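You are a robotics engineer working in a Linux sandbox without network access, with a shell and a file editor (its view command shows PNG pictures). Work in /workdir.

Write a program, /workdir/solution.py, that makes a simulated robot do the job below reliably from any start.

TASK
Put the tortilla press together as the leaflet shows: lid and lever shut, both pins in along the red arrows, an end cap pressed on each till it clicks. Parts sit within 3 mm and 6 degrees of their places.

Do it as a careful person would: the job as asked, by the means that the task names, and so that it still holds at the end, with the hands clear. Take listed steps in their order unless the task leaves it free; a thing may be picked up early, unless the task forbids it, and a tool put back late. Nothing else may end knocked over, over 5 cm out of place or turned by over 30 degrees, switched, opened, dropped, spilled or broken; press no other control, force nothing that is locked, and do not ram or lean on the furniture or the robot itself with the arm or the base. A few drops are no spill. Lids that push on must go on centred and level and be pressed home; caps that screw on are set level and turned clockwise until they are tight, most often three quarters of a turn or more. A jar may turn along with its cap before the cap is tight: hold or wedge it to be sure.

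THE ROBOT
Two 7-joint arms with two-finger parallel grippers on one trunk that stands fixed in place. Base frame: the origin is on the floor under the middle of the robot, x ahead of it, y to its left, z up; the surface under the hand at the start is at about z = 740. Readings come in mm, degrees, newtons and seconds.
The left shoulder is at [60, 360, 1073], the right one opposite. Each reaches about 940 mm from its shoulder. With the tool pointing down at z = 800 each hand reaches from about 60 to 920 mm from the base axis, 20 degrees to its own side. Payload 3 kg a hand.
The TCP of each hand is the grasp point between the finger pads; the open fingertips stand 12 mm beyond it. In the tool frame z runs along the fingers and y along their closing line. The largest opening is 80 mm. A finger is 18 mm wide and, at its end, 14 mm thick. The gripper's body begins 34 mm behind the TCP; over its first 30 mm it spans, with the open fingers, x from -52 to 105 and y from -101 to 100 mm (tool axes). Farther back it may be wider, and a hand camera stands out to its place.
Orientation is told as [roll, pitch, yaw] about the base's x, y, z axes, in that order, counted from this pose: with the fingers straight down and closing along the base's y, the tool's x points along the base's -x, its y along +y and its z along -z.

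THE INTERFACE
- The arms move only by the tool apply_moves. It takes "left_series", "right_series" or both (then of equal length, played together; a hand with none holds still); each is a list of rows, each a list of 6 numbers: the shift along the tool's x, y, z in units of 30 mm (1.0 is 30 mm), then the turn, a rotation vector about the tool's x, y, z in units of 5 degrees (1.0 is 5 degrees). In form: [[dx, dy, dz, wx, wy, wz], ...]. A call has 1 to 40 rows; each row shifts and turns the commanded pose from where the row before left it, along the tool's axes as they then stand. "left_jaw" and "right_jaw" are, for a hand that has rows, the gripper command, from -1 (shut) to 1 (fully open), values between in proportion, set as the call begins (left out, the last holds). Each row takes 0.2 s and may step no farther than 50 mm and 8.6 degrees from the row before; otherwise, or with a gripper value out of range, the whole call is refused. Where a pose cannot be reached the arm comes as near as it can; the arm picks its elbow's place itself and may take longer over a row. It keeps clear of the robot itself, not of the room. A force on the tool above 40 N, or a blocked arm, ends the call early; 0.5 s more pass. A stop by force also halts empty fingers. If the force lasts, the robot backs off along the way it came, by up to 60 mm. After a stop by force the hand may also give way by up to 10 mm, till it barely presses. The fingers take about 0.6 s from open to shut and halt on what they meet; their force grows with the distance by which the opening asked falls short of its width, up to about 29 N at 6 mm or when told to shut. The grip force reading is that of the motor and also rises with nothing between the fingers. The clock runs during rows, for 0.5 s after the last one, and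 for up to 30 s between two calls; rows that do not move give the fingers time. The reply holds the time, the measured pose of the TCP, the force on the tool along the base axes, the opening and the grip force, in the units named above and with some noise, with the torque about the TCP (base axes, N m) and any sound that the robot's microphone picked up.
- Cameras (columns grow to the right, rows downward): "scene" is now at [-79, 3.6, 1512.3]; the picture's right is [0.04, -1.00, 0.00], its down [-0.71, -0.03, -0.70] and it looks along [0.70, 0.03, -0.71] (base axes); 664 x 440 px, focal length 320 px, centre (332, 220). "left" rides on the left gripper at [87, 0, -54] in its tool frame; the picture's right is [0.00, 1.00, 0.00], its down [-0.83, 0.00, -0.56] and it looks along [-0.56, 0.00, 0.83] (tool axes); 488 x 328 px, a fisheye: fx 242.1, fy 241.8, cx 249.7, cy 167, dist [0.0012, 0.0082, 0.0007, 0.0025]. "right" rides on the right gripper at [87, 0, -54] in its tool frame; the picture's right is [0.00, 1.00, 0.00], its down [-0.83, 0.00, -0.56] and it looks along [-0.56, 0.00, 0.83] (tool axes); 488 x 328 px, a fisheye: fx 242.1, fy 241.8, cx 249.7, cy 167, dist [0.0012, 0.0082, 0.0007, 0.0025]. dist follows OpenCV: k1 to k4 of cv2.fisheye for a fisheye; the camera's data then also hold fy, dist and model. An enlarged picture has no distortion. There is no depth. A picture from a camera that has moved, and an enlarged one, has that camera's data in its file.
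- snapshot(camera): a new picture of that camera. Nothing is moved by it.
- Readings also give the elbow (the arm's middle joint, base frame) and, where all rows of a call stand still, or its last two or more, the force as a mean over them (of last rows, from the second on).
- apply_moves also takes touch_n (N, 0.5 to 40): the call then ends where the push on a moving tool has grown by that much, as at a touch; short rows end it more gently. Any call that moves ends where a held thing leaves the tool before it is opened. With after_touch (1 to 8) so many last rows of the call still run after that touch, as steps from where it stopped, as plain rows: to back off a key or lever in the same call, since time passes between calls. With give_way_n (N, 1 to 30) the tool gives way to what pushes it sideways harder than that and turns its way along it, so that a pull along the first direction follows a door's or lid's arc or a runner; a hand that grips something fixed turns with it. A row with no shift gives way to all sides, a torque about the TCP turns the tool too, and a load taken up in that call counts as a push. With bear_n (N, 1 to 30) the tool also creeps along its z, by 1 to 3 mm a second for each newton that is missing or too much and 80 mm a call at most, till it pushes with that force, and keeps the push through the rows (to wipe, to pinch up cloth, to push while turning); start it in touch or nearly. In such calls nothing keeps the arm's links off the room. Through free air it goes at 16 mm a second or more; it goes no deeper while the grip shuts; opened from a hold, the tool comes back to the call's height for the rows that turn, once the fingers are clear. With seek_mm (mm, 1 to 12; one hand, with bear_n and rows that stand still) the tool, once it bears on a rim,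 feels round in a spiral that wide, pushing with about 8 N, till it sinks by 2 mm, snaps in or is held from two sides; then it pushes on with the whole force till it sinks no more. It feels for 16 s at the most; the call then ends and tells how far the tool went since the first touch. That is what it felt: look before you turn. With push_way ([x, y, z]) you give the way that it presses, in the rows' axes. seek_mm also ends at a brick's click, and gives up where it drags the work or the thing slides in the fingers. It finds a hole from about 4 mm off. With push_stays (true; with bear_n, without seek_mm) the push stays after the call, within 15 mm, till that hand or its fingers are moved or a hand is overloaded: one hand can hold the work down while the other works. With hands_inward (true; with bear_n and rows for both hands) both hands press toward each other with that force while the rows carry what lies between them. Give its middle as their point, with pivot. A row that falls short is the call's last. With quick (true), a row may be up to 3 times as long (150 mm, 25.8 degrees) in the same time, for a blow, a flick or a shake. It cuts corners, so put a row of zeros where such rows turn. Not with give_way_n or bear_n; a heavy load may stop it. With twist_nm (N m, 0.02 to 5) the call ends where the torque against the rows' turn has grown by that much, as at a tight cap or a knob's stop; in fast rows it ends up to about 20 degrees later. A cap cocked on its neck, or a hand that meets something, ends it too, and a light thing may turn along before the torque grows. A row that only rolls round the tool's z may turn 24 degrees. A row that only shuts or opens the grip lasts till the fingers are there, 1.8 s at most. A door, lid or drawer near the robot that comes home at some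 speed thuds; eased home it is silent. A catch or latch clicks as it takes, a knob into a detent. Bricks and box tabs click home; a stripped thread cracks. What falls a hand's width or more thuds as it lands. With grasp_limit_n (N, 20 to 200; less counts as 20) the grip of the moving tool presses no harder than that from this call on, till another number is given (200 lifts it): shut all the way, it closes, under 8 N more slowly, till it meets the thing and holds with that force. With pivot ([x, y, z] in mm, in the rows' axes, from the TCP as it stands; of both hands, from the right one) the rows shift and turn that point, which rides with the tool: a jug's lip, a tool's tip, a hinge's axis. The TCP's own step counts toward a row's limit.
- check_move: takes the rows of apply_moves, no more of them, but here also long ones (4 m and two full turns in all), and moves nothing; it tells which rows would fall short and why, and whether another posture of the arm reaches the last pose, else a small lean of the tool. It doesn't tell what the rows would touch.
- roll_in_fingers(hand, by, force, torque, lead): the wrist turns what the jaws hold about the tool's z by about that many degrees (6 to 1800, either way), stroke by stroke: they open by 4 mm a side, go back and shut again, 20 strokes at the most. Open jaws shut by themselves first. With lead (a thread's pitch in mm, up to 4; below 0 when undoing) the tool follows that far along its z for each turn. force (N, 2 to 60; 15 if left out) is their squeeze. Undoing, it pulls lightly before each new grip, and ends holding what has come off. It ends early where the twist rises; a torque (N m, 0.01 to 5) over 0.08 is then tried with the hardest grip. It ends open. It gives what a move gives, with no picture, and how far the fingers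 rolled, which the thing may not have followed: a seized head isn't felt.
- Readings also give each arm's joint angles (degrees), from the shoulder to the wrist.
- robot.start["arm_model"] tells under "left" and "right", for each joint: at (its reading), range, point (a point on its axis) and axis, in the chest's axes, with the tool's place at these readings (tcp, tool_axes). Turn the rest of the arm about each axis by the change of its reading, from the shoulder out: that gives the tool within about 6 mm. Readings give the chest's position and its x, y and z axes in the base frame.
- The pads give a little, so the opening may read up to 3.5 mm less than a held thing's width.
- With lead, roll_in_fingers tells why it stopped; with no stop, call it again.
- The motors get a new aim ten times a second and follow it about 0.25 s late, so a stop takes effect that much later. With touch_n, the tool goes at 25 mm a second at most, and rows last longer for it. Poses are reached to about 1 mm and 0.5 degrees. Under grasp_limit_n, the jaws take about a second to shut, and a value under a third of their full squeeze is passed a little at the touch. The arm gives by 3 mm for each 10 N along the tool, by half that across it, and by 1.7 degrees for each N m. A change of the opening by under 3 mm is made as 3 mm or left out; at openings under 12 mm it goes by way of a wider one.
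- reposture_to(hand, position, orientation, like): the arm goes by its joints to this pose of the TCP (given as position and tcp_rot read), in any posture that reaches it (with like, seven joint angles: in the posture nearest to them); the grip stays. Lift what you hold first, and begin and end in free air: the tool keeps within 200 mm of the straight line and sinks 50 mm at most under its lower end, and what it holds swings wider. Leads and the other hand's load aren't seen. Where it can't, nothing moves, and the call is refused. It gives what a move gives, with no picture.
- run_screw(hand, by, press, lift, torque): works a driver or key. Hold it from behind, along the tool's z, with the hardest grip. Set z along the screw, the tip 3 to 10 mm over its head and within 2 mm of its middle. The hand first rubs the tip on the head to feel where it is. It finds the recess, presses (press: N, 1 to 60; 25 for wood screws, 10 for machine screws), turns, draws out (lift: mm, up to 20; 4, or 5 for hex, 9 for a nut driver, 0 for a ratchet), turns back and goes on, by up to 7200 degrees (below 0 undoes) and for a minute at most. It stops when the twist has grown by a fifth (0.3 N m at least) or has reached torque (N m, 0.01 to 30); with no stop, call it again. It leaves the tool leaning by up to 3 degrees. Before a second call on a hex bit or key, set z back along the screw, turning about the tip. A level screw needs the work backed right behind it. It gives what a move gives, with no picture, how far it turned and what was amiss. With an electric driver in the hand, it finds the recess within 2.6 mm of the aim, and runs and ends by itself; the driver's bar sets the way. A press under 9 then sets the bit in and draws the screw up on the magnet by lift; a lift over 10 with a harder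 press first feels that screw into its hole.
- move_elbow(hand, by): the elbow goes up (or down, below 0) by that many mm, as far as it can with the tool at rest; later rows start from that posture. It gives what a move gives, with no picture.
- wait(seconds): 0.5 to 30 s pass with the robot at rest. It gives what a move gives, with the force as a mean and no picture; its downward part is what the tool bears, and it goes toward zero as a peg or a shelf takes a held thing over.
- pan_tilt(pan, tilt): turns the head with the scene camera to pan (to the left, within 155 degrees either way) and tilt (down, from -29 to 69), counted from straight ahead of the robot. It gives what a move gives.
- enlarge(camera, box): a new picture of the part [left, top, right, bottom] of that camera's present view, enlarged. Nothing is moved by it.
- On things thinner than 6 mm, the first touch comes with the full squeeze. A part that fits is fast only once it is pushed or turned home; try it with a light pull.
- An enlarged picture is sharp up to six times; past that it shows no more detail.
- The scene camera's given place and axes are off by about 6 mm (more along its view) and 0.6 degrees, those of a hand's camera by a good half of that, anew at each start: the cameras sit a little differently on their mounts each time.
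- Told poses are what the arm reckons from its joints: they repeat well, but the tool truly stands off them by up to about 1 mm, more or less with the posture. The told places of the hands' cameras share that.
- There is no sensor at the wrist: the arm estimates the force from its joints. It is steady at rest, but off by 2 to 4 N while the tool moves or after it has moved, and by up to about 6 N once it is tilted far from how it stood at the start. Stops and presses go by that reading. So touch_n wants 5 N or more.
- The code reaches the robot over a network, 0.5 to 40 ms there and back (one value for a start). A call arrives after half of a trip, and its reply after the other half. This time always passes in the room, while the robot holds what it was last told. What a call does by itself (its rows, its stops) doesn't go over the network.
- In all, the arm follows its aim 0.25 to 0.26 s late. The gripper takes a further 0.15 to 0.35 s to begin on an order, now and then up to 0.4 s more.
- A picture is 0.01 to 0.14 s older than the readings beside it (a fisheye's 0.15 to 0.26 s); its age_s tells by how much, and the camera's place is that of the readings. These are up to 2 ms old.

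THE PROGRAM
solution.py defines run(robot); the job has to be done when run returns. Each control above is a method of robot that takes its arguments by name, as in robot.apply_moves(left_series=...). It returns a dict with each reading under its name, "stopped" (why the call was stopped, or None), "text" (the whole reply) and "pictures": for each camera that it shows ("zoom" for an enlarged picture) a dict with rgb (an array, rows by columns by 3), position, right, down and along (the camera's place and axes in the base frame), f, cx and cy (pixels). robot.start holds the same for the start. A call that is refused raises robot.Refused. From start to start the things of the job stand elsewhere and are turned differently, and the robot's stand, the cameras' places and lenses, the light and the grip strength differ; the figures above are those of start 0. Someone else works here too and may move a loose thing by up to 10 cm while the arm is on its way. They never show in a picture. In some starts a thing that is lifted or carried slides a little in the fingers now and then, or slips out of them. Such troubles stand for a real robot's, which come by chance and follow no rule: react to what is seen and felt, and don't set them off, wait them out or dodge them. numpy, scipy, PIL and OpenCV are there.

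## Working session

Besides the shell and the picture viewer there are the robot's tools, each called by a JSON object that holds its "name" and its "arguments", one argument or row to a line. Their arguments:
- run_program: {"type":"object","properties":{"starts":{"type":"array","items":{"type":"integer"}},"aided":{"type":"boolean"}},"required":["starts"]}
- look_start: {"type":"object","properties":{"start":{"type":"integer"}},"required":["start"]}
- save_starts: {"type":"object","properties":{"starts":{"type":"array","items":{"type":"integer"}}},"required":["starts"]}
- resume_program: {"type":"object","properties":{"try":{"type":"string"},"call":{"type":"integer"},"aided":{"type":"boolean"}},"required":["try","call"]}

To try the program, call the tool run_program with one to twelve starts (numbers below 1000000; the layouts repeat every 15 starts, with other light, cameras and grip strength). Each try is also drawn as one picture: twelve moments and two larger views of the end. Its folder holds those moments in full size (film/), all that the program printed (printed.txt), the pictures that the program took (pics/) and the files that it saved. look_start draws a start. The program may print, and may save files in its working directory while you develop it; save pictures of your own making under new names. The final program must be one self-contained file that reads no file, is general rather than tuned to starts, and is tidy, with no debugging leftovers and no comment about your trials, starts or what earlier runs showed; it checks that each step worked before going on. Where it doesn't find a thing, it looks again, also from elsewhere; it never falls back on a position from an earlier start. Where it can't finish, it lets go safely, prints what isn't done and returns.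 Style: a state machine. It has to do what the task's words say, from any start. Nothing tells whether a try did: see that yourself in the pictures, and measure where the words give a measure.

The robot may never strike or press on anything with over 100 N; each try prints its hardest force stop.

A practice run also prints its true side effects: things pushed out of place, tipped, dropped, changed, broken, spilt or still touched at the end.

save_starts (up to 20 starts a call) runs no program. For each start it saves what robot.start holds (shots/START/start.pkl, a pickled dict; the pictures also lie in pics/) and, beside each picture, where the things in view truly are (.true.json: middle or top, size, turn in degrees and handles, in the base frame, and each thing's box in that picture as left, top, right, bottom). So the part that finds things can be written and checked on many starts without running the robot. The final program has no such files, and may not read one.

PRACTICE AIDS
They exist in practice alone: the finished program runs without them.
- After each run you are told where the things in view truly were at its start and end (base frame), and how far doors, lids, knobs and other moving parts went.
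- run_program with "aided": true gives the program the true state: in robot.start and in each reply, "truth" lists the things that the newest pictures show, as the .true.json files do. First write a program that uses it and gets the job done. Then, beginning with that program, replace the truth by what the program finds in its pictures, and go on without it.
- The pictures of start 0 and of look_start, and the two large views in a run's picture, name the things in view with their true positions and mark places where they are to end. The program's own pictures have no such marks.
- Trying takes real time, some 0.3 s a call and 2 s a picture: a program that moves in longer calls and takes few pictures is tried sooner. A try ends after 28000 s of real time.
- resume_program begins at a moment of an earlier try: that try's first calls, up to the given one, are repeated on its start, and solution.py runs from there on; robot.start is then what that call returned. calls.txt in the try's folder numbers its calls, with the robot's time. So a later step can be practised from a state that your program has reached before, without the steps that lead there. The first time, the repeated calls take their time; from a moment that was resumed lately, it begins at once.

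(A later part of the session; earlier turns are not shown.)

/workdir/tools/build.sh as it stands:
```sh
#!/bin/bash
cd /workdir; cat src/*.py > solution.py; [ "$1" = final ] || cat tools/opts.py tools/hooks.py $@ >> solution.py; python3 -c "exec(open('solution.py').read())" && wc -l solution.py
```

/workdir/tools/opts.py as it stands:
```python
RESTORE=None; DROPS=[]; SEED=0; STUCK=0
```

```bash
cd /workdir && cat src/70_skills.py
```

```text
# ---------------------------------------------------------------- looking and handling

IN_HAND = {LID_KIND: (0.5, 6, 4, 5, 0.5, 0.4), LEVER_KIND: (0.5, 6, 4, 5, 1, 0.5), PIN_KIND: (0.5, 4, 2, 5, 0.1, 1),
           CAP_KIND: (0.3, 2, 1.6, 1.5, 0.1, 1)}       # how far a part may lie from its grip, in mm and degrees
AT_SEAT = {LID_KIND: (2, 2, 0.3, 0.2, 0.2, 1), LEVER_KIND: (1, 2, 0.3, 0.2, 0.2, 1), PIN_KIND: (0.5, 5, 0.5, 0.5, 0.1, 0.5),
           CAP_KIND: (0.5, 5, 0.5, 1, 0.1, 1)}       # and from its seat
PINNED = {LID_KIND: (2, 0.1, 0.02, 0.02, 0.02, 1), LEVER_KIND: (1, 0.1, 0.05, 0.05, 0.05, 1),
          PIN_KIND: (0.1, 0.5, 0.1, 0.1, 0.1, 0.1), CAP_KIND: (0.1, 0.5, 0.1, 0.1, 0.1, 0.1)}       # and its play there


def around(way):
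    """Headings all round, the nearest to that one first."""
    return [way + turned for turned in both_ways(*range(20, 181, 20))]


class Skills:
    """What the states are made of: each skill does its bit or raises Trouble."""

    def __init__(self, robot):
        self.world = World()
        self.rig = Rig(robot, self.world)
        self.arms = self.rig.arms
        self.planner = Planner(self.world, self.arms)
        self.anchor = None      # the base's pose as last seen in a view of the whole press
        self.views = []         # of the thing that was last located
        self.doubts = []        # (kind, pose) of finds that a closer look did not bear out

    def arm_near(self, point):
        return self.arms["left" if point[1] > 40 else "right"]

    def make_way(self, arm):
        arm.other.retire()

    def lost(self, thing):
        self.doubts.append((thing.kind, thing.pose))
        return Trouble(f"the {thing.name} is not where it was seen")

    def sight(self, arm, point, distance, radius, ways=None, leans=(0, -15, -30)):
        """A view of a point along one of those headings, or else along about that of the arm."""
        tool = next(arm.viewpoints(point, distance, ways or around(heading(point - arm.shoulder)), leans), None)
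        if tool is None:
            raise Trouble(f"the {arm.side} hand has no place to look from")
        arm.travel(tool)
        return arm.look(point, radius)

    def locate(self, arm, thing, ways=None, leans=(0, -15, -30)):
        """Finds a thing again from nearby, a long part from two sides."""
        self.make_way(arm)
        radius, lengthwise = thing.shape.radius + 35, heading(thing.pose.R[:, 1])
        self.views = [self.sight(arm, thing.middle, 130 + radius, radius, ways, leans)]
        if thing.kind in (LID_KIND, LEVER_KIND, PIN_KIND):
            first = heading(self.views[0].pose.R[:, 2])
            ways = sorted((first + turned for turned in (70, -70, 100, -100, 45, -45)),
                          key=lambda way: abs(math.cos(math.radians(way - lengthwise))))
            self.views.append(self.sight(arm, thing.middle, 130 + radius, radius, ways + around(first)))
        if not self.world.find(thing, self.views, self.world.nearby(thing, 30)):
            raise self.lost(thing)
        self.refit(thing)
        for rest in self.world.rests:
            if rest.pose and thing is not self.world.base and clearance(*rest.body, [thing.body]) < 25:
                self.world.find(rest, self.views, self.world.nearby(rest, 9))

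    def locate_cap(self, arm, cap):
        """Finds a cap again, and sees which of its ends is open."""
        for _ in range(3):
            axis = heading(cap.pose.R[:, 1])
            self.locate(arm, cap, [axis + end + turned for turned in both_ways(15, 30) for end in (180, 0)], (8, 0, 16))
            if stands(cap.pose):
                cap.pose = Pose(cap.pose.p, rx(-90))
                return
            view = self.views[0]
            facing = unit(cap.pose.inv(view.pose.p))[1]
            if abs(facing) > 0.42:
                if view.shows_hole(cap.pose(8 * np.sign(facing) * EY), cap.pose.R[:, 1], 9) != (facing > 0):
                    cap.pose = cap.pose @ HALF_TURN
                    self.refit(cap)
                return
        raise Trouble("the ends of the cap could not be seen")

    def refit(self, thing):
        """Makes a thing's pose exact by the views that were taken of it; the last one has to bear it out."""
        if thing is self.world.base:
            self.fit_press(self.views[-1:])
            return
        others = self.world.bodies(thing)
        guess = self.world.refine(thing, thing.pose, self.views, others)
        guess = self.world.rate(thing, guess.pose, self.views[-1:], others, (1.5, 1), np.minimum(thing.kind.slack, 0.3))
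        if guess.score < 0.52 or norm(guess.pose(thing.shape.middle) - thing.middle) > 12:
            raise self.lost(thing)
        thing.pose = guess.pose

    def apparent_base(self, view, reach):
        """The pose, maybe too high or too low, at which a camera that is not calibrated shows the base; or None."""
        base = self.world.base
        seen = Thing(ROUGH_BASE_KIND, base.pose)
        if not self.world.find(seen, [view], self.world.nearby(seen, reach), [base]):
            return None
        return self.world.rate(seen, seen.pose, [view], self.world.bodies(base)).pose

    def calibrate_camera(self, arm):
        """Finds how a hand's camera sits, from the base seen from three sides and from the finger pads."""
        base, others = self.world.base, self.world.bodies(self.world.base)
        arm.camera.pose = Pose()
        self.make_way(arm)
        way, views = heading(base.middle - arm.shoulder), []
        for distance, turned in ((400, 15), (270, -5), (300, -45)):
            view = self.sight(arm, base.middle, distance, 150, around(way + turned * arm.sign))
            views.append(view)
            seen = self.apparent_base(view, 45 if len(views) == 1 else 12)
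            if seen is None:
                raise Trouble("the base is not where it was seen")
            ray = seen.p - view.pose.p
            depth_error = ray * (TABLE_Z - seen.p[2]) / ray[2]
            arm.camera.pose = view.told.inv @ view.pose.shifted(depth_error)
            base.pose = Pose(seen.p + depth_error, rz(seen.yaw))
        guesses = [Guess(base.shape, base.pose, (5, 5, 1, 0.1, 0.1, 3), list(views))]
        fit(views, guesses, others, [arm.camera], (10, 8, 6, 4, 2.5, 1.5, 1))
        for opening, places, radius in ((30, [0], 34), (80, [44, -44], 20)):
            arm.jaws(opening)
            close = [arm.look(arm.pose([0, y, 3]), radius) for y in places]
            for view in close:
                view.hands = []
            guesses.append(Guess(pads_shape(arm.opening), arm.pose, [0.01] * 6, close))
        fit(views, guesses, others, [arm.camera], (4, 2.5, 1.5, 1, 0.6))
        if min(guess.support for guess in guesses) < 0.5:
            raise Trouble(f"the {arm.side} camera could not be calibrated")
        base.pose = guesses[0].pose

    def correct_scene_camera(self, view):
        """Shifts the scene camera so that it sees the base where the hands have seen it."""
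        base, camera = self.world.base, self.rig.scene
        seen = self.apparent_base(view, 45)
        if seen:
            camera.pose = view.told.inv @ view.pose.shifted(base.pose.p - seen.p)
            fit([view], [Guess(base.shape, base.pose, [0.01] * 6)], cameras=[camera], reaches=(4, 2.5, 1.5))

    def take(self, picking):
        """Grips the thing that was last located, looking at it on the way down."""
        arm, thing, grip = picking.arm, picking.thing, picking.grip
        self.make_way(arm)
        arm.jaws(grip.opening)
        arm.travel(backed(picking.tool, HOVER))
        for back in (30, 20):
            self.views.append(arm.look(thing.middle, thing.shape.radius + 15))
            self.refit(thing)
            picking = next(self.planner.pickings(thing, [grip], [arm], margin=2), picking)
            self.approach(picking, back)
        self.approach(picking, 0)
        self.grip(arm, thing, arm.pose.inv @ rolled(thing.pose, picking.roll), grip)

    def approach(self, picking, back):
        arm, goal = picking.arm, backed(picking.tool, back)
        if arm.feel(goal) and arm.pose.gap(goal)[0] > 2.5:
            self.planner.blocked.append(picking.tool)
            raise Trouble(f"something is in the way of the {picking.thing.name}")
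        arm.settle(goal)

    def grip(self, arm, thing, place, grip):
        arm.jaws(0)
        if abs(arm.opening - grip.width) > 3:
            raise Trouble(f"the {arm.side} hand missed the {thing.name}")
        thing.pose, arm.load = None, Load(thing, place, grip)

    def lift(self, arm):
        """Raises what a hand has gripped; puts it back if it is too heavy to have come up alone."""
        thing, start = arm.load.thing, arm.pose
        if arm.feel(start.shifted(25 * EZ), 14) or -arm.force[2] > (9.5 if thing.kind is LID_KIND else 6):
            arm.move(start, 3)
            self.let_go(arm)
            raise Trouble(f"the {thing.name} is caught on something")

    def let_go(self, arm, opening=None):
        load, arm.load = arm.load, None
        load.thing.pose = arm.pose @ load.place
        arm.jaws(opening or load.grip.opening)

    def back_off(self, arm):
        arm.move(backed(arm.pose, 20), 5)
        arm.move(backed(arm.pose, 30).shifted(10 * EZ))

    def get_clear(self, arm):
        """Raises a hand from wherever it has stopped; it keeps a part that comes up with it."""
        if arm.load and arm.load.thing is self.world.base:
            self.let_go(arm)
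        if arm.load:
            arm.load.thing.pose = None
        if arm.pose.p[2] < TABLE_Z + 110:
            if not arm.load and arm.opening > 3:
                arm.jaws(max(arm.opening + 10, 26))
            start = arm.pose
            if (arm.feel(start.shifted(50 * EZ), 12) or arm.force[2] < -10) and arm.load:
                arm.move(start, 3)
                self.let_go(arm)
                arm.feel(backed(arm.pose, 50), 12)

    def lay(self, arm, pose):
        """Puts what a hand holds down on the table, at that pose."""
        tool = pose @ arm.load.place.inv
        arm.travel(tool.shifted(45 * EZ))
        arm.feel(tool.shifted(-4 * EZ), 6)
        self.let_go(arm)
        self.back_off(arm)

    def slide(self, picking, track):
        """Slides the base along a track, with its weight partly taken off."""
        arm = picking.arm
        self.take(picking)
        tools = [arm.pose] + [pose @ arm.load.place.inv for pose in track]
        arm.follow([tool.shifted(5 * EZ) for tool in tools])
        arm.shift(-5 * EZ, 1, touch_n=12)
        self.let_go(arm)
        self.back_off(arm)
        self.locate(arm, self.world.base)

    def see_load(self, arm, view):
        """Finds how the part lies in the hand, where it may have slid."""
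        load = arm.load
        thing, others, pivot, last = load.thing, self.world.bodies(), load.grip.pose.p, arm.pose @ load.place
        for scale, enough in ((1, 0.58), (2, 0.42)):
            if thing.kind is CAP_KIND:
                rough = Guess(PLAIN_CAP, last, scale * np.array([0.3, 0.7, 0.7, 0.7, 0.1, 1]))
                fit([view.reds], [rough], reaches=(8 * scale, 5, 3, 2))
                starts, reaches = [rough.pose], (1.5, 1.2, 0.8)
            else:
                slides = scale * np.array(list(itertools.product(both_ways(4, 8), both_ways(4), both_ways(5, 10))))
                starts = [last @ Pose([0, y, z] + pivot, rx(pitch)) @ Pose(-pivot) for y, z, pitch in slides]
                reaches = (3, 2, 1.2, 0.8)
            guesses = [self.world.rate(thing, start, [view], others, reaches, IN_HAND[thing.kind],
                                       arm.pose @ load.first_place) for start in starts]
            whole = 0.9 * guesses[0].shown + 1
            best = max(guesses, key=lambda guess: guess.score * min(1, guess.shown / whole)
                       - 0.003 * sum(guess.pose.gap(last)))
            if best.score > enough:
                load.place = arm.pose.inv @ best.pose
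                return
        raise Trouble(f"the {thing.name} has shifted in the hand")

    def see_ears(self, arm, view, hole):
        """Corrects the place of the base by the ears of one hinge, as they show in a close view."""
        world, base = self.world, self.world.base
        held = [(arm.load.thing.shape, arm.pose @ arm.load.place)] if arm.load else []
        guess = Guess(BASE, base.pose, (1, 1, 0.5, 0.01, 0.01, 0.01), expected=self.anchor, focus=(hole, 38))
        fit([view], [guess], world.bodies(base) + world.seated() + held, reaches=(4, 2.5, 1.5, 1))
        if guess.shown > 40:
            if guess.support < 0.4 or guess.pose.gap(self.anchor)[0] > 4.5:
                raise Trouble("the base is not where it was seen")
            base.pose = guess.pose

    def look_at_work(self, arm, step):
        """Sees the hinge and the part in the hand in one picture."""
        base = self.world.base
        if step.small:
            hole = base.pose(step.hole + 24 * unit(step.out))
            view = arm.look((hole + arm.pose.p) / 2, norm(hole - arm.pose.p) / 2 + 35)
        else:
            view = arm.look(arm.pose([35, 0, 25]), 120)
        if arm.load:
            self.see_load(arm, view)
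        self.see_ears(arm, view, step.hole)

    def line_up(self, arm, step, where):
        """Brings the part in the hand to a pose in the base's axes, till the camera shows it there."""
        near = False
        for _ in range(6):
            goal = self.world.base.pose @ where @ arm.load.place.inv
            if arm.pose.gap(goal)[0] > 5 and arm.feel(goal):
                raise Trouble(f"the {arm.load.thing.name} has met something")
            arm.settle(goal)
            if near:
                return
            self.look_at_work(arm, step)
            distance, angle = (arm.pose @ arm.load.place).gap(self.world.base.pose @ where)
            near = distance < 1.3 and angle < 2.5
        raise Trouble(f"the {arm.load.thing.name} could not be lined up")

    def bring(self, seating, step):
        """Carries the part in the hand to above the way into its seat, and looks."""
        arm = seating.arm
        arm.travel(self.world.base.pose @ seating.seat.shifted(1.2 * step.out + 35 * EZ) @ arm.load.place.inv)
        self.look_at_work(arm, step)

    def short_of(self, arm, step):
        """How far the part in the hand still is from its seat, along the way in."""
        return (self.world.base.pose.inv((arm.pose @ arm.load.place).p) - step.seat.p) @ unit(step.out)

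    def view_press(self, step):
        """Two views of the press from about where a step is done, or of the whole press if there is no step."""
        base, arm = self.world.base, self.arms[step.sides[0] if step else "left"]
        self.make_way(arm)
        point = base.pose(step.hole * [1, 0.9 if step.small else 0.6, 1] if step else 50 * EZ)
        distance, radius = (270, 150) if step is None else (190, 95) if step.small else (230, 130)
        return [self.sight(arm, point, distance, radius, around(base.pose.yaw + 90 + turned)) for turned in (35, -35)]

    def fit_press(self, views, more=(), left_out=()):
        """Fits the base, each part on it and some more guesses, all as things of their own; gives the parts' poses."""
        world, base = self.world, self.world.base
        whole = Guess(BASE, base.pose, (2, 2, 0.7, 0.03, 0.03, 0.5))
        parts = [Guess(step.kind.shape, base.pose @ step.seat, PINNED[step.kind]) for step in STEPS[:world.done]]
        for reaches in ((4, 2.5), (1.5, 1)):
            fit(views, [whole, *parts, *more], world.bodies(base, *left_out), reaches=reaches)
            for guess in (*parts, *more):
                guess.expected = whole.pose @ base.pose.inv @ guess.expected
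            base.pose = self.anchor = whole.pose
        if whole.support < 0.4:
            raise Trouble("the base is not where it was seen")
        return [guess.pose for guess in parts]

    def find_seated(self, step, part, views):
        """Tells whether a part shows at or near its seat, and gives it that pose."""
        world, best = self.world, None
        starts = [step.seat @ HALF_TURN] * (step.kind is LID_KIND) + [step.seat]
        starts += [step.seat.shifted(out * unit(step.out)) for out in np.arange(7, norm(step.out) - 5, 7) if step.small]
        for start in starts:
            guess = Guess(part.shape, world.base.pose @ start, AT_SEAT[step.kind])
            self.fit_press(views, [guess], [part])
            colours = [view.colour_fit(part.shape, guess.pose, world.bodies(part), 1) for view in views if step.small]
            guess.score = guess.support * min(colours, default=1) * min(1, guess.shown / 50)
            best = guess if best is None or guess.score > best.score else best
            if step.small and best.score > 0.65:
                break
        there = best.score > 0.5 and step.offsets(world.base.pose.inv @ best.pose)[0] > -2.5
        if there:
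            part.pose = best.pose
        return there

    def set_fingertips(self, index, grip, out, others):
        """Puts shut fingertips against the end of a pin or cap that is `out` mm from its seat, and pushes it home."""
        step, base = STEPS[index], self.world.base
        seating = self.planner.seating(index, base.pose, others, [grip])
        if seating is None:
            raise Trouble(f"the {step.name} is out of reach")
        arm = seating.arm

        def tool(by):
            return base.pose @ seating.seat.shifted(by * unit(step.out)) @ grip.pose

        arm.jaws(0)
        arm.travel(backed(tool(out + 6), 55))
        self.see_ears(arm, arm.look(base.pose(step.hole), 70), step.hole)
        if arm.feel(tool(out + 6)):
            raise Trouble(f"something is in the way of the {step.name}")
        arm.settle(tool(out + 6))
        arm.feel(tool(0), 10)
        return arm

    def withdraw(self, arm, step):
        arm.shift(self.world.base.pose.R @ unit(step.out) * 5, 3)
        self.back_off(arm)

    def press_together(self, most):
        """Both hands press toward each other till the cap clicks or gives way, then ease off; tells whether it clicked."""
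        self.rig.sounds.clear()
        arms = self.arms.values()
        ways = {arm.side: arm.sign * self.world.base.pose.R[:, 0] for arm in arms}

        def shift(by, step):
            self.rig.call("apply_moves", **{arm.side + "_series": arm.shift_rows(by * ways[arm.side], step) + STILL * 3
                                            for arm in arms})

        def force():
            return min(-arm.force @ ways[arm.side] for arm in arms)

        pressed = peak = 0.0
        while not self.rig.sounds and force() < most and pressed < 26 and (peak < 10 or force() > peak):
            peak = max(peak, force())
            shift(1.5, 0.75)
            pressed += 1.5
        while pressed > 0 and force() > 3:
            ease = min(pressed, 0.5 * force())
            shift(-ease, 1.5)
            pressed -= ease
        return bool(self.rig.sounds)
```

```bash
cd /workdir && cat src/80_job.py; cat tools/hooks.py
```

```text
# ---------------------------------------------------------------- the state machine

MOST_SETBACKS = 20


class Job(Skills):
    """Each state is a method that returns the next state, or None at the end."""

    def __init__(self, robot):
        super().__init__(robot)
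        self.calibrated = self.corrected = False
        self.checked = False        # whether the present hinge has been looked at since anything happened to it
        self.searched = False       # whether the hands have searched the table since the last survey
        self.placed_for = None      # the step for which the base was last slid into place
        self.part = self.seating = None
        self.presses, self.clicked = 0, False
        self.setbacks = self.stuck = 0      # in all, and since the last step was done

    @property
    def step(self):
        return STEPS[self.world.done]

    def run(self):
        state = self.survey
        while state and self.setbacks <= MOST_SETBACKS:
            try:
                state = state()
            except Exception as trouble:        # whatever has gone wrong, the hands must not stay in the work
                state = self.setback(trouble, self.recover)
        self.finish()
        left = [step.name for step in STEPS[self.world.done:]]
        print("Not done: " + ", ".join(left) + "." if left else "The press is put together.")

    def setback(self, reason, state):
        print(f"Setback: {reason}.")
        self.setbacks += 1
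        self.stuck += 1
        return state

    def holder(self, thing):
        return next((arm for arm in self.arms.values() if arm.load and arm.load.thing is thing), None)

    def missing(self):
        return [thing for thing in (self.world.base, *self.world.loose) if thing.pose is None and not self.holder(thing)]

    def unaccounted(self):
        """A part for the present step that is near its seat or has not been found, if there is one."""
        seat = self.world.base.pose @ self.step.seat
        near = [part for part in self.world.parts(self.step.kind) if norm(part.middle - seat(part.shape.middle)) < 60]
        return next(iter(near + [part for part in self.missing() if part.kind is self.step.kind]), None)

    def survey(self):
        """Finds all things with the scene camera."""
        world = self.world
        for arm in self.arms.values():
            arm.retire()
        view = self.rig.overview()
        if self.calibrated and not self.corrected:
            self.correct_scene_camera(view)
            self.corrected = True
        if not world.find(world.table, [view], world.haunts(world.table)) and world.table.pose is None:
            raise Trouble("the table was not found")
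        things = [thing for thing in world.things if not self.holder(thing)]
        for thing in things:
            thing.pose = None
        for thing in things:
            world.find(thing, [view], world.haunts(thing), doubts=self.doubts if thing in world.loose else ())
        self.checked = self.searched = False
        return self.calibrate if world.base.pose else self.look_around

    def look_around(self):
        """Searches the table with the hands' cameras for what the scene camera did not find."""
        world = self.world
        for y, x in itertools.product((90, 270, 450, -90, -270, -450), (90, 270)):
            point = np.array([world.table.pose.p[0] + x, world.table.pose.p[1] + y, TABLE_Z])
            arm = self.arm_near(point)
            if self.missing():
                self.make_way(arm)
                view = self.sight(arm, point, 330, 200)
                for thing in self.missing():
                    world.find(thing, [view], [(lies, [(point, 100)]) for lies, _ in world.haunts(thing)])
        self.searched = True
        if world.base.pose is None:
            raise Trouble("the base was not found")
        return self.calibrate

    def calibrate(self):
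        if self.calibrated:
            return self.resume
        for arm in self.arms.values():
            self.calibrate_camera(arm)
        self.calibrated = True
        return self.survey

    def resume(self):
        """Goes on after a survey, with the part in the hand if there is one."""
        world = self.world
        arm = next((arm for arm in self.arms.values() if arm.load), None)
        self.locate(arm.other if arm else self.arm_near(world.base.middle), world.base)
        if arm is None:
            return self.plan
        arm.load.tries += 1
        if arm.load.tries > 1 or self.planner.hinge_cost(world.base.pose, world.done, 2) == math.inf:
            return self.put_aside
        return self.carry_on

    def carry_on(self):
        """Leads to the state that fits the part in the hand, if that can be done with the present grip."""
        arm = self.holder(self.part)
        self.seating = self.planner.present_seatings(self.part).get((arm, arm.load.grip))
        if self.seating is None:
            return self.put_aside
        self.make_way(arm)
        return {PIN_KIND: self.insert_pin, CAP_KIND: self.put_cap}.get(self.step.kind, self.set_down)

    def put_aside(self):
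        """Lays the part in the hand on the table, to take it anew."""
        arm = self.holder(self.part)
        self.lay(arm, self.planner.free_place(arm))
        return self.setback(f"the {self.part.name} has to be taken anew", self.plan)

    def plan(self):
        """Chooses what comes next."""
        world, planner = self.world, self.planner
        if not world.loose:
            return self.centre
        if not self.checked and (world.done % 3 or self.unaccounted()):
            return self.check
        if self.step.small and self.stuck > 3:
            return self.uncover
        if self.missing() and not self.searched:
            return self.look_around
        cost = planner.hinge_cost(world.base.pose, world.done, 2)
        awkward = cost > 25 or planner.blocks(world.base.pose)
        if cost == math.inf or (awkward and world.done % 3 == 0 and self.placed_for != world.done):
            return self.move_base
        parts = world.parts(self.step.kind)
        if not parts:
            raise Trouble(f"no {self.step.kind.name} was found")
        self.part = next((part for part in parts if planner.fetching(part)), parts[0])
        return self.fetch

    def move_base(self):
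        """Slides the base to where both hands can work on the present hinge."""
        sliding = self.planner.sliding()
        again, self.placed_for = self.placed_for == self.world.done, self.world.done
        if sliding is None and again:
            raise Trouble("there is no place for the base where the hands can work")
        if sliding is None:
            return self.plan
        self.slide(*sliding)
        self.checked = False
        return self.setback("the base had to be moved again", self.plan) if again else self.plan

    def uncover(self):
        """Slides the base well away, as a small part that can't be found or taken may lie under it or close by."""
        self.stuck, self.doubts = 0, []
        sliding = next(filter(None, map(self.planner.sliding, (120, 80, 40))), None)
        if sliding is None:
            return self.plan
        self.slide(*sliding)
        return self.survey

    def fetch(self):
        """Takes the part so that it can be fitted, or else leads to a state that makes this possible."""
        world, part, step = self.world, self.part, self.step
        picking = self.planner.fetching(part)
        arm = picking.arm if picking else self.arm_near(part.middle)
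        if not step.small:
            self.locate(arm, world.base)
        (self.locate_cap if step.kind is CAP_KIND else self.locate)(arm, part)
        picking = self.planner.fetching(part)
        if picking is None:
            overturned = step.kind is LEVER_KIND and part.pose.R[2, 2] < 0.7
            return self.hand_over if overturned and self.planner.handover(part) else self.ferry
        self.take(picking)
        self.lift(picking.arm)
        return self.carry_on

    def hand_over(self):
        """Turns a lever that lies on its side upright, by passing it from one hand to the other."""
        picking, pose, grip = self.planner.handover(self.part)
        giver, taker, lever = picking.arm, picking.arm.other, self.part
        self.take(picking)
        self.lift(giver)
        giver.travel(pose @ giver.load.place.inv)
        giver.settle(pose @ giver.load.place.inv)
        self.views = [giver.look(giver.pose.p, 120)]
        self.see_load(giver, self.views[0])
        lever.pose = giver.pose @ giver.load.place
        taker.jaws(44)
        taker.travel(backed(lever.pose @ grip.pose, 110))
        for back in (45, 0):
            self.views.append(taker.look(lever.middle, 120))
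            self.refit(lever)
            if taker.feel(backed(lever.pose @ grip.pose, back)):
                raise Trouble("the hands could not pass the lever")
        taker.settle(lever.pose @ grip.pose)
        self.grip(taker, lever, taker.pose.inv @ lever.pose, grip)
        giver.load = None
        giver.jaws(44)
        giver.move(backed(giver.pose, 110), 10)
        giver.move(giver.pose.shifted(120 * giver.sign * EY))
        return self.carry_on

    def ferry(self):
        """Lays a part that is out of reach, or lies awkwardly, where it can be fetched."""
        ferrying = self.planner.ferrying(self.part)
        if ferrying is None:
            raise Trouble(f"the {self.part.name} is out of reach")
        picking, pose = ferrying
        self.take(picking)
        self.lift(picking.arm)
        self.lay(picking.arm, pose)
        return self.setback(f"the {self.part.name} had to be laid down elsewhere first", self.plan)

    def set_down(self):
        """Lowers the lid or the lever, with its knuckle between the ears."""
        step, seating, arm = self.step, self.seating, self.seating.arm
        self.bring(seating, step)
        for aside in (0, 0, 1.2, -1.2):
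            seat = seating.seat.shifted(aside * EX)
            self.line_up(arm, step, seat.shifted(step.out))
            arm.feel(self.world.base.pose @ seat.shifted(-2 * EZ) @ arm.load.place.inv)
            if self.short_of(arm, step) < 2:
                self.let_go(arm)
                self.back_off(arm)
                return self.check
            arm.move(self.world.base.pose @ seat.shifted(step.out) @ arm.load.place.inv, 5)
        raise Trouble(f"the {step.name} does not go between the ears")

    def insert_pin(self):
        """Slides the pin in along the red arrow, as far as the fingers can hold it."""
        step, seating, arm = self.step, self.seating, self.seating.arm
        way = unit(step.out)
        self.bring(seating, step)
        for rise in (0, 0, 1.5, -1.5):
            seat = seating.seat.shifted(rise * EZ)
            self.line_up(arm, step, seat.shifted(step.out))
            for short in (42, seating.short):
                arm.feel(self.world.base.pose @ seat.shifted(short * way) @ arm.load.place.inv, 7)
                self.look_at_work(arm, step)
                if self.short_of(arm, step) > short + 4:
                    break
            else:
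                self.let_go(arm, 28)
                self.back_off(arm)
                return self.push_pin
            arm.shift(self.world.base.pose.R @ way * (norm(step.out) - self.short_of(arm, step)), 4)
        raise Trouble("the pin does not go in")

    def push_pin(self):
        """Pushes the pin home with the fingertips."""
        world, step = self.world, self.step
        out = step.offsets(world.base.pose.inv @ self.part.pose)[0]
        self.make_way(self.arms[step.sides[0]])
        arm = self.set_fingertips(world.done, BACKING, out, world.bodies(world.base, self.part))
        self.part.pose = world.base.pose @ step.seat
        self.withdraw(arm, step)
        return self.check

    def put_cap(self):
        """Slides the cap onto the pin and presses it till it clicks, while the other hand backs the pin's head."""
        world, step, seating, arm = self.world, self.step, self.seating, self.seating.arm
        self.bring(seating, step)
        self.set_fingertips(world.done - 1, BACKING, 4, world.bodies(world.base))
        for rise in (0, 2.5, -2.5):
            seat = seating.seat.shifted(rise * EZ)
            self.line_up(arm, step, seat.shifted(step.out))
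            arm.feel(world.base.pose @ seat @ arm.load.place.inv, 10)
            if self.short_of(arm, step) < 6:
                break
            arm.shift(world.base.pose.R @ unit(step.out) * (norm(step.out) - self.short_of(arm, step)), 4)
        else:
            raise Trouble("the cap does not go onto the pin")
        self.presses, self.clicked = 1, self.press_together(21)
        self.let_go(arm, 26)
        self.withdraw(arm.other, STEPS[world.done - 1])
        self.withdraw(arm, step)
        return self.check

    def press_cap(self):
        """Presses a cap that is on its pin, but has not clicked, with the fingertips."""
        world, step = self.world, self.step
        others = world.bodies(world.base, self.part)
        self.arms[step.sides[0]].retire()
        backer = self.set_fingertips(world.done - 1, BACKING, 12, others)
        presser = self.set_fingertips(world.done, PRESSING, 12, others)
        self.presses, self.clicked = self.presses + 1, self.press_together(30) or self.clicked
        self.withdraw(backer, STEPS[world.done - 1])
        self.withdraw(presser, step)
        return self.check

    def check(self):
        """Looks whether the present part is in its seat, or else the one before it still is, and leads on accordingly."""
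        world, reached = self.world, self.world.done
        views = self.view_press(self.step)
        self.checked = True
        self.part = self.unaccounted()
        while self.part is None or not self.find_seated(self.step, self.part, views):
            if self.part:
                self.setback(f"the {self.step.name} is not in its seat", None)
            if world.done % 3 == 0:
                return self.plan
            self.part = world.count_out()
        step = self.step
        out, aside, angle = step.offsets(world.base.pose.inv @ self.part.pose)
        fault = f"the {step.name} is {out:.1f} mm out, {aside:.1f} mm aside and {angle:.1f} degrees off"
        if step.kind is PIN_KIND and out > 2.5:
            return self.setback(fault, self.push_pin)
        if step.kind is CAP_KIND and (out > 2 or not (self.clicked or self.presses > 2)):
            return self.setback(fault if self.clicked else "the cap has not clicked", self.press_cap)
        if not step.small and (out > 2.5 or aside > 2.5 or angle > 4.5):
            return self.setback(fault, self.plan)
        world.count_in(self.part)
        self.presses, self.clicked = 0, False
        if world.done > reached:
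            self.stuck, self.doubts, self.planner.blocked = 0, [], []
        return self.plan

    def centre(self):
        """Centres lid and lever, which have play on their pins, by shutting the fingers on both."""
        world, aim = self.world, 0.0
        for attempt in range(4):
            poses = self.fit_press(self.view_press(None))
            askew = [(world.base.pose.inv @ pose @ step.seat.inv)(55 * EZ)[0]
                     for step, pose in zip(STEPS, poses) if not step.small]
            aim -= np.mean(askew) if attempt else 0
            picking = next(self.planner.pickings(world.base, centring_grips(aim)), None)
            if max(np.abs(askew)) < 1.4 or attempt == 3 or picking is None:
                break
            self.take(picking)
            self.let_go(picking.arm)
            self.back_off(picking.arm)
        print("The lid lies {:.1f} mm and the lever {:.1f} mm off the middle.".format(*np.abs(askew)))
        return None

    def recover(self):
        """Gets the hands clear without dropping anything, then starts over from a survey."""
        for arm in self.arms.values():
            self.get_clear(arm)
        return self.survey

    def finish(self):
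        """Lays down what the hands still hold, and takes them away."""
        def empty(arm):
            if arm.load:
                self.lay(arm, self.planner.free_place(arm))

        for action, arm in itertools.product((self.get_clear, empty, Arm.retire), self.arms.values()):
            try:
                action(arm)
            except Trouble as trouble:
                print(f"Setback: {trouble}.")


def run(robot):
    Job(robot).run()


# ---- dev hooks (not part of the final program)
import time as _t, pickle as _pk, os as _os
_LOG=open('log.txt','w'); _N=[0]; _T0=_t.time(); _JOB=[None]
_TR={}
def _log(*a): print('%5.0f'%(_t.time()-_T0),*a,file=_LOG,flush=True)
def _overlay(view,things):
    im=view.rgb.copy()
    for shape,pose in things:
        P,T,w=shape.outline(pose.inv(view.pose.p)); P=pose(P); ok=view.shows(P)
        for u,ww in zip(view.project(P[ok]),w[ok]): cv2.circle(im,(int(u[0]*16),int(u[1]*16)),13,(0,255,0) if ww>.5 else (0,160,255),-1,cv2.LINE_AA,4)
    return im
_VIEWS=[]
_view_init=View.__init__
def _vi(self,picture,camera,hands=()):
    _view_init(self,picture,camera,hands); self.n=len(_VIEWS); self.last={}
    c=View.__new__(View); c.__dict__.update({k:v for k,v in self.__dict__.items() if k not in ('image','rgb')}); _VIEWS.append(c)
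    _os.makedirs('views',exist_ok=True); _pk.dump(picture,open('views/%d.pkl'%self.n,'wb'))
View.__init__=_vi
View.__getstate__=lambda s:{k:v for k,v in s.__dict__.items() if k not in ('image','redness','reds','last')}
def _vs(s,d): s.__dict__.update(d); s.last={}; s.image=cv2.GaussianBlur(np.log(s.rgb.astype(np.float32) + 25), (0, 0), 1.0)
View.__setstate__=_vs
def _rss():
    import resource; return resource.getrusage(resource.RUSAGE_SELF).ru_maxrss//1024
_fit=fit
def _name(shape):
    for k in ('BASE','LID','LEVER','PIN','CAP','PIN_REST','CAP_REST','LEVER_REST','TABLE','LEAFLET'):
        if globals()[k] is shape: return k
    return 'PRESS' if len(shape.solids)>10 else 'pads'
def fit(views,guesses,blockers=(),cameras=(),reaches=(6,4,2.5,1.5,1)):
    before=[g.pose for g in guesses]
    _fit(views,guesses,blockers,cameras,reaches)
    for g in guesses:
        for v in g.views or views:
            v.last.setdefault(_name(g.shape),[]).append((g.support,g.shape,g.pose))
    if views[0].camera is not _JOB[0].rig.scene and not _QUIET:
        _log('   fit v%s'%[v.n for v in views],' '.join('%s %.2f %dmm d(%.1f,%.1f)'%(_name(g.shape),g.support,g.shown,*b.gap(g.pose)) for g,b in zip(guesses,before)))
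def _wrap(cls,name,after=None):
    f=getattr(cls,name)
    def g(self,*a,**k):
        if after is None: _log(name.upper(),'done',self.world.done,'call',_N[0],'MB',_rss()); _save(self,name)
        try: r=f(self,*a,**k)
        except Trouble: raise
        except Exception:
            import traceback; _print('BUG',traceback.format_exc()); raise
        if after: after(self,r,*a,**k)
        return r
    g.__name__=name; setattr(cls,name,g)
for _n in 'survey look_around calibrate resume plan move_base uncover fetch put_aside hand_over ferry set_down insert_pin push_pin put_cap press_cap check centre recover finish'.split(): _wrap(Job,_n)
_wrap(Arm,'feel',lambda s,r,goal,*a: _log('  feel',s.side,goal,'touch' if r else '','e',np.round(s.pose.p-goal.p,1),'F',s.force))
_wrap(Arm,'travel',lambda s,r,goal: goal is s.park or _log('  travel',s.side,goal,'e',np.round(s.pose.p-goal.p,1)))
_wrap(Arm,'jaws',lambda s,r,o: _log('  jaws',s.side,o,s.opening))
_QUIET=[]; _see_load=Skills.see_load
def _sl(self,arm,v):
    _QUIET.append(1)
    try: _see_load(self,arm,v)
    finally:
        _QUIET.pop(); l=v.last[_name(arm.load.thing.shape)]; l.sort(key=lambda x:-sum(x[2].gap(arm.pose@arm.load.place))); del l[:-1]
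        _log('   fit v[%d] %s %.2f'%(v.n,arm.load.thing.name.upper(),l[-1][0]))
    _log('  load',arm.load.grip.pose@arm.load.place,arm.load.thing.name,_err(arm.load.thing,arm.pose@arm.load.place),'basez %.1f'%self.world.base.pose.p[2])
Skills.see_load=_sl
_wrap(Skills,'find_seated',lambda s,r,step,part,v: _log('  seated',step.name,r,part.pose and (s.world.base.pose.inv@part.pose),part.pose and np.round(step.offsets(s.world.base.pose.inv@part.pose),1)))
_wrap(Skills,'fit_press',lambda s,r,*a: _log('  press',s.world.base.pose,_err(s.world.base,s.world.base.pose),*[s.world.base.pose.inv@p for p in r[::3]]))
_wrap(Skills,'see_ears',lambda s,r,*a: _log('  ears',np.round((s.anchor.inv@s.world.base.pose).p,1)))
_TRUTH={}
def _err(thing,pose):
    c=[t for k,t in _TRUTH.items() if k[0].endswith(thing.name)]
    if not c or pose is None: return ''
    m=pose(thing.kind.shape.middle); t=min(c,key=lambda t:norm(np.array(t['centre'])-m))
    return 'truth-est %s'%np.round(np.array(t['centre'])-m,1)
_wrap(Skills,'refit',lambda s,r,thing: thing is s.world.base or _log('  at',thing.name,thing.pose,_err(thing,thing.pose)))
_call=Rig.call
def _c(self,control,**a):
    t=_t.time(); r=_call(self,control,**a); _N[0]+=1; e=_TR.setdefault(control,[0,0]); e[0]+=1; e[1]+=_t.time()-t
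    if r.get('truth') and control in ('enlarge','snapshot'):
        for n in {t['name'] for t in r['truth']}:
            for k in [k for k in _TRUTH if k[0]==n]: del _TRUTH[k]
        for i,t in enumerate(r['truth']): _TRUTH[t['name'],i]=t
    odd={k:str(v)[:70] for k,v in r.items() if not k.startswith(('left_','right_','left joints','right joints','stopped in','chest','head','text','truth','pictures','clock')) and v}
    if odd: _log('  !',odd)
    if control=='reposture_to': _log('  reposture',a['hand'],r['clock'],self.arms[a['hand']].joints)
    if 'left_series' in a and 'right_series' in a: _log('  both',*[(x.pose.p.round(1),x.force,x.opening) for x in self.arms.values()])
    return r
Rig.call=_c
_print=print
def print(*a,**k):
    _print(*a,**k)
    if 'file' not in k: _log('>>',*a)
def _statics(job):
    d={'robot':job.rig.robot}
    for k,v in globals().items():
        if isinstance(v,(Kind,Shape,type)) and not k.startswith('_'): d[k]=v
        if isinstance(v,Kind):
            for i,g in enumerate([*v.grips,*v.spare_grips]): d[k,i]=g
    for i in range(1,7): d['press',i]=press_shape(i)
    return d
def _save(job,name):
    ids={id(v):k for k,v in _statics(job).items()}
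    class P(_pk.Pickler):
        def persistent_id(s,o): return ids.get(id(o))
    _os.makedirs('states',exist_ok=True)
    with open('states/%d_%s.pkl'%(_N[0],name),'wb') as f: P(f).dump({k:v for k,v in job.__dict__.items() if k!='survey'})
def _restore(job):
    d=_statics(job)
    class U(_pk.Unpickler):
        def persistent_load(s,k): return d[k]
    global RESTORE
    S={p:U(open('/workdir/runs/'+p,'rb')).load() for p in RESTORE}; st=job.rig.robot.start
    RESTORE=min(S,key=lambda p:sum(norm(a.told.p-st[s+'_position']) for s,a in S[p]['arms'].items())+norm(getattr(S[p]['arms']['left'],'joints',np.zeros(7))-st['left_joint angles'])/100); _log(RESTORE)
    job.__dict__.update(S[RESTORE]); job.setbacks=0; job.stuck=STUCK
    for s,a in job.arms.items(): a.upright=Arm(None,s).upright; a.read(job.rig.robot.start)
    n,name=RESTORE.split('/')[-1][:-4].split('_',1); _N[0]=int(n)
    def first(): del job.survey; return getattr(job,name)()
    job.survey=first
_RNG=[]
_follow=Arm.follow
def _f(self,poses,**o):
    if self.load and DROPS and self.load.thing.name==DROPS[0] and len(poses)>6 and not o and (_JOB[0].world.done>2 or _RNG[0].random()<0.6):
        DROPS.pop(0); k=int(_RNG[0].integers(2,len(poses)-1)); _follow(self,poses[:k]); _log('  DROP',self.load.thing.name,self.pose)
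        self.rig.call('apply_moves',**{self.side+'_series':rows_through([self.pose,*poses[k:k+4]]),self.side+'_jaw':-0.25}); self.jaws(0)
    return _follow(self,poses,**o)
Arm.follow=_f
def run(robot):
    job=_JOB[0]=Job(robot)
    _RNG.append(np.random.default_rng(int(abs(robot.start['left_position'][0]*1000))+SEED))
    if RESTORE: _restore(job)
    try: job.run()
    finally:
        _os.makedirs('views',exist_ok=True)
        for v in _VIEWS:
            th=[]; v.rgb=_pk.load(open('views/%d.pkl'%v.n,'rb'))['rgb']
            for k,l in v.last.items(): th+=[(s,p) for _,s,p in ([l[-1]] if v.camera is not job.rig.scene else sorted(l,key=lambda x:-x[0])[:1])]
            cv2.imwrite('views/%d.jpg'%v.n,_overlay(v,th)[...,::-1],[1,92]); v.rgb=None
        _pk.dump([dict(camera=(v.camera.pose.p,v.camera.pose.R),hands=[(p.p,p.R) for _,p in v.hands],last={k:[(a,p.p,p.R) for a,_,p in l] for k,l in v.last.items()}) for v in _VIEWS],open('views.pkl','wb'))
        _log('END calls',_N[0],{k:(n,round(t)) for k,(n,t) in _TR.items()})
```

```bash
cd /workdir && cat tools/lg.sh; cat runs/037_start96/printed.txt | head -20; W=190 tools/lg.sh 37 96 "could not be lined up" 45 3
```

```text
#!/bin/bash
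# lg.sh RUN START pattern before after
grep -v "  jaws\|'stopped'" runs/$(printf %03d $1)_start$2/log.txt | grep -B${4:-25} -A${5:-3} -- "$3" | cut -c1-${W:-165} | sed 's/^ *[0-9]* //; s/  */ /g'
Setback: the base is not where it was seen.
Setback: the pin could not be lined up.
Setback: the pin has to be taken anew.
Setback: the lever is -0.9 mm out, 2.8 mm aside and 0.5 degrees off.
The lid lies 0.6 mm and the lever 0.4 mm off the middle.
The press is put together.
>> Setback: the base is not where it was seen.
RECOVER done 4 call 419 MB 196
 feel right (613.0, 96.8, 851.7 | -179.3, -0.8, -109.4) e [ 1. -2. -1.6] F [ 2.58 -0.58 -6.47]
SURVEY done 4 call 420 MB 196
CALIBRATE done 4 call 429 MB 211
RESUME done 4 call 429 MB 211
 travel left (651.8, 139.7, 968.0 | 180.0, 0.0, 159.6) e [ 0.4 -0.4 -0.6]
 fit v[70] PRESS 0.75 1925mm d(0.6,0.2)
 fit v[70] PRESS 0.53 2011mm d(1.7,0.2)
 fit v[70] BASE 0.79 893mm d(0.5,0.1) LID 0.83 765mm d(0.2,0.2) PIN 0.77 86mm d(1.0,0.0) CAP 0.75 62mm d(0.1,0.0) LEVER 0.63 564mm d(0.2,0.0)
 fit v[70] BASE 0.79 915mm d(0.1,0.0) LID 0.82 760mm d(0.2,0.1) PIN 0.75 88mm d(0.3,0.1) CAP 0.75 62mm d(0.3,0.1) LEVER 0.63 550mm d(0.4,0.0)
 press (722.9, 113.4, 740.2 | 0.0, -0.0, -122.9) truth-est [-1.1 0.1 -0.2] (0.7, -0.1, 28.0 | -0.0, 0.0, 0.1) (0.7, -100.3, 61.0 | 0.0, -0.0, -0.0)
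INSERT_PIN done 4 call 434 MB 211
 travel right (578.3, 74.7, 838.6 | -180.0, -2.5, -122.9) e [ 1.2 -1.6 -2.1]
 fit v[71] PIN 0.52
 load (0.2, -6.1, 0.4 | -0.0, 0.0, -2.7) pin truth-est [ -3.2 2. -17.7] basez 740.2
 fit v[71] BASE 0.67 144mm d(1.3,0.0)
 ears [-0.1 1.3 0.2]
 feel right (589.4, 90.3, 804.0 | -180.0, -0.0, -120.1) e [0.2 0.8 1. ] F [-1.02 -1.96 4.41]
 fit v[72] PIN 0.56
 load (0.0, -0.9, 1.9 | -4.6, 0.1, 1.1) pin truth-est [ -2.3 -2. -13.8] basez 740.3
 fit v[72] BASE 0.73 144mm d(0.2,0.0)
 ears [-0.1 1.5 0.3]
 feel right (587.2, 85.5, 802.7 | 180.0, 4.5, -124.0) e [-0.2 0.2 -0.2] F [-0.15 -0.32 -0.35]
 fit v[73] PIN 0.57
 load (0.0, -1.4, 2.2 | -6.2, -0.1, -2.1) pin truth-est [ -2.9 -0.2 -13.9] basez 740.4
 fit v[73] BASE 0.70 164mm d(0.2,0.0)
 ears [0. 1.4 0.4]
 fit v[74] PIN 0.62
 load (-0.0, 7.1, -5.6 | -4.2, 0.1, 2.2) pin truth-est [-5.7 -8.7 -7.6] basez 740.5
 fit v[74] BASE 0.66 176mm d(0.1,0.0)
 ears [-0.1 1.3 0.4]
 feel right (582.1, 78.6, 809.7 | 180.0, 4.1, -125.0) e [-0.3 -0.3 0. ] F [-1.57 -0.72 -1.11]
 fit v[75] PIN 0.61
 load (-0.1, 6.8, -5.4 | -6.3, -0.1, -2.2) pin truth-est [-7.7 -6.6 -6. ] basez 740.5
 fit v[75] BASE 0.71 191mm d(0.3,0.0)
 ears [0.2 1.2 0.2]
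 fit v[76] PIN 0.68
 load (-0.0, 7.0, -5.4 | -8.7, 0.1, 1.4) pin truth-est [-5.7 -8.3 -5.6] basez 740.3
 fit v[76] BASE 0.68 164mm d(0.2,0.0)
 ears [0.1 1.4 0.2]
 fit v[77] PIN 0.71
 load (-0.2, 5.3, -4.4 | -12.4, -0.1, -0.7) pin truth-est [-6. -5.5 -4.5] basez 740.4
 fit v[77] BASE 0.71 164mm d(0.1,0.0)
 ears [0.1 1.4 0.4]
>> Setback: the pin could not be lined up.
RECOVER done 4 call 476 MB 211
 feel right (582.1, 78.4, 859.1 | 179.9, 8.4, -124.6) e [ 0.1 -0.2 -0.7] F [-0.07 -0.7 -2.07]
SURVEY done 4 call 477 MB 211
```

```bash
cd /workdir && for s in $(seq 90 101); do echo "== $s"; grep -h "  load" runs/037_start$s/log.txt | grep cap | awk '{$1="";print}' | cut -c1-140 | sed -n '2p;5p'; done
```

```text
== 90
 load (0.3, 0.2, 1.1 | 0.5, 0.2, -0.3) cap truth-est [ 0.3 0.6 -1.3] basez 740.2
 load (0.0, -0.2, 0.2 | -0.7, -0.1, -0.3) cap truth-est [-0.1 0.5 -1.1] basez 740.3
== 91
 load (0.1, -0.2, -1.4 | -0.7, 0.0, 0.1) cap truth-est [-0.4 0.4 1.6] basez 739.8
 load (0.4, 0.5, -0.5 | 0.0, -0.2, -0.8) cap truth-est [-0.3 0.9 1.6] basez 740.0
== 92
 load (-0.0, 0.3, 0.9 | -0.3, -0.0, -0.3) cap truth-est [-0.4 0.7 0.1] basez 740.3
 load (-0.1, -0.3, 0.3 | -0.6, 0.0, -0.1) cap truth-est [ 0.5 0.6 -0. ] basez 741.1
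== 93
 load (0.3, 1.8, -0.1 | -0.5, 0.1, -0.2) cap truth-est [ 0.2 0.8 -0.6] basez 740.1
 load (0.2, 0.2, 1.0 | 0.7, -0.4, 0.3) cap truth-est [ 0.8 0.5 -0.4] basez 739.6
== 94
 load (0.0, 0.4, 2.2 | 1.8, -0.2, -0.5) cap truth-est [ 0.1 0.3 -0.6] basez 739.2
== 95
 load (0.3, 1.6, 1.0 | 2.3, 0.0, -0.0) cap truth-est [-0. 0.1 -0.7] basez 739.5
== 96
 load (-0.1, -0.4, 0.7 | -0.6, 0.0, 0.2) cap truth-est [ 0.1 0.4 -0.3] basez 738.7
 load (0.0, -0.6, 0.6 | -1.6, -0.0, -0.0) cap truth-est [-0.9 0.6 -0.5] basez 740.1
== 97
 load (0.2, -1.0, 0.2 | -0.2, 0.3, -0.2) cap truth-est [ 1.5 -1.3 0.1] basez 740.4
 load (-0.0, -0.4, 0.8 | -1.1, 0.1, -0.3) cap truth-est [ 1.1 -0.4 0.3] basez 740.4
== 98
 load (0.2, 0.5, 1.2 | 0.9, -0.1, 0.1) cap truth-est [ 0.1 -0.1 -0.4] basez 740.6
 load (0.0, 0.5, 1.0 | 0.5, 0.3, -0.7) cap truth-est [-0. -0.2 -1. ] basez 740.3
== 99
 load (-0.1, 0.4, 0.5 | -0.1, -0.1, -0.1) cap truth-est [ 0. 0.6 -0.7] basez 739.5
 load (-0.0, -0.2, 0.5 | -0.5, 0.0, 0.1) cap truth-est [ 0.7 0. -0.5] basez 739.3
== 100
 load (0.2, 0.3, 0.8 | 0.9, 0.2, -0.2) cap truth-est [ 0.8 0.1 -1.2] basez 740.5
== 101
 load (0.1, 0.5, 0.9 | 0.7, 0.0, -0.6) cap truth-est [-0.1 0.2 -0.5] basez 740.3
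 load (0.3, -0.2, 0.8 | 0.4, 0.0, -0.2) cap truth-est [-0.4 0.6 -0.4] basez 740.5
```

```bash
cd /workdir && for s in 70 79 86 87; do echo "== $s"; cat runs/031_start$s/printed.txt | cut -c1-110 | uniq -c | head -24; ls runs/031_start$s/states | sort -n | tail -30 | tr '\n' ' '; done; df -h /workdir | tail -1
```

```text
== 70
      1 Setback: the pin slipped out of the right hand.
      1 Setback: the cap slipped out of the left hand.
      1 Setback: the pin had to be laid down elsewhere first.
      1 Setback: the right arm was stopped: stopped in row 5 (right hand): the force on the tool passed its limit at 4
      1 Setback: the cap of the lever is not in its seat.
      1 Setback: the cap is out of reach.
      1 Setback: the cap of the lever is not in its seat.
      1 Setback: the cap is out of reach.
      1 Setback: the cap of the lever is not in its seat.
      1 Setback: the cap is out of reach.
      1 Setback: the cap of the lever is not in its seat.
      1 Setback: the cap is out of reach.
      1 Setback: the cap of the lever is not in its seat.
      1 Setback: the cap is out of reach.
      1 Setback: the cap of the lever is not in its seat.
      1 Setback: the cap is out of reach.
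      1 Setback: the cap of the lever is not in its seat.
      1 Not done: cap of the lever.
786_check.pkl 786_plan.pkl 792_fetch.pkl 792_plan.pkl 801_ferry.pkl 801_recover.pkl 801_survey.pkl 811_calibrate.pkl 811_resume.pkl 814_check.pkl 814_plan.pkl 820_fetch.pkl 820_plan.pkl 823_ferry.pkl 823_recover.pkl 823_survey.pkl 832_calibrate.pkl 832_resume.pkl 835_check.pkl 835_plan.pkl 841_fetch.pkl 841_plan.pkl 844_ferry.pkl 844_recover.pkl 844_survey.pkl 854_calibrate.pkl 854_resume.pkl 857_check.pkl 857_plan.pkl 863_finish.pkl == 79
      1 Setback: the pin slipped out of the right hand.
      2 Setback: the base is not where it was seen.
      1 Setback: the pin has to be taken anew.
      1 Setback: the lever is not in its seat.
      1 Setback: the lever is not where it was seen.
      1 Setback: the pin is not where it was seen.
      1 Setback: the pin is out of reach.
      3 Setback: the pin is not where it was seen.
      5 Setback: the pin is out of reach.
      1 Setback: the pin is not where it was seen.
      1 Not done: pin of the lever, cap of the lever.
801_fetch.pkl 801_plan.pkl 806_ferry.pkl 806_recover.pkl 806_survey.pkl 816_calibrate.pkl 816_resume.pkl 819_check.pkl 819_plan.pkl 826_fetch.pkl 826_plan.pkl 831_ferry.pkl 831_recover.pkl 831_survey.pkl 840_calibrate.pkl 840_resume.pkl 843_check.pkl 843_plan.pkl 850_fetch.pkl 850_plan.pkl 855_ferry.pkl 855_recover.pkl 855_survey.pkl 864_calibrate.pkl 864_resume.pkl 867_check.pkl 867_plan.pkl 874_fetch.pkl 874_plan.pkl 879_finish.pkl == 86
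      1 Setback: the pin slipped out of the right hand.
     16 Setback: the pin is not where it was seen.
      1 Not done: pin of the lid, cap of the lid, lever, pin of the lever, cap of the lever.
500_resume.pkl 503_check.pkl 503_plan.pkl 510_fetch.pkl 510_plan.pkl 516_recover.pkl 516_survey.pkl 525_calibrate.pkl 525_resume.pkl 528_check.pkl 528_plan.pkl 535_fetch.pkl 535_plan.pkl 541_recover.pkl 541_survey.pkl 550_calibrate.pkl 550_resume.pkl 553_check.pkl 553_plan.pkl 560_fetch.pkl 560_plan.pkl 566_recover.pkl 566_survey.pkl 575_calibrate.pkl 575_resume.pkl 578_check.pkl 578_plan.pkl 585_fetch.pkl 585_plan.pkl 591_finish.pkl == 87
      1 Setback: the pin slipped out of the right hand.
      1 Setback: the cap slipped out of the left hand.
      1 Setback: the cap of the lid is not in its seat.
      1 Setback: the lever had to be laid down elsewhere first.
      1 Setback: the cap is out of reach.
     12 Setback: the cap is not where it was seen.
      1 Not done: cap of the lever.
767_resume.pkl 770_check.pkl 770_plan.pkl 776_fetch.pkl 776_plan.pkl 779_recover.pkl 779_survey.pkl 788_calibrate.pkl 788_resume.pkl 791_check.pkl 791_plan.pkl 797_fetch.pkl 797_plan.pkl 800_recover.pkl 800_survey.pkl 810_calibrate.pkl 810_resume.pkl 813_check.pkl 813_plan.pkl 819_fetch.pkl 819_plan.pkl 822_recover.pkl 822_survey.pkl 831_calibrate.pkl 831_resume.pkl 834_check.pkl 834_plan.pkl 840_fetch.pkl 840_plan.pkl 843_finish.pkl /dev/vda        252G   17G   65G  21% /
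```

```bash
cd /workdir && echo "RESTORE=['031_start86/states/553_plan.pkl','031_start87/states/819_plan.pkl','031_start70/states/820_plan.pkl','031_start79/states/826_plan.pkl']; DROPS=[]; SEED=0; STUCK=4" > tools/opts.py && tools/build.sh && ls runs/031_start86/states | grep -E "^(553|560)"; ls runs | tail -5; head -3 runs/031_start86/calls.txt | cut -c1-200; grep -n "^ *55[2-4]\b" runs/031_start86/calls.txt | cut -c1-160
```

```text
2285 solution.py
553_check.pkl
553_plan.pkl
560_fetch.pkl
560_plan.pkl
037_start95
037_start96
037_start97
037_start98
037_start99
1 2.7 s apply_moves
2 3.8 s reposture_to
3 6.5 s apply_moves
552:552 869.5 s wait
553:553 869.5 s enlarge
554:554 873.3 s apply_moves
```

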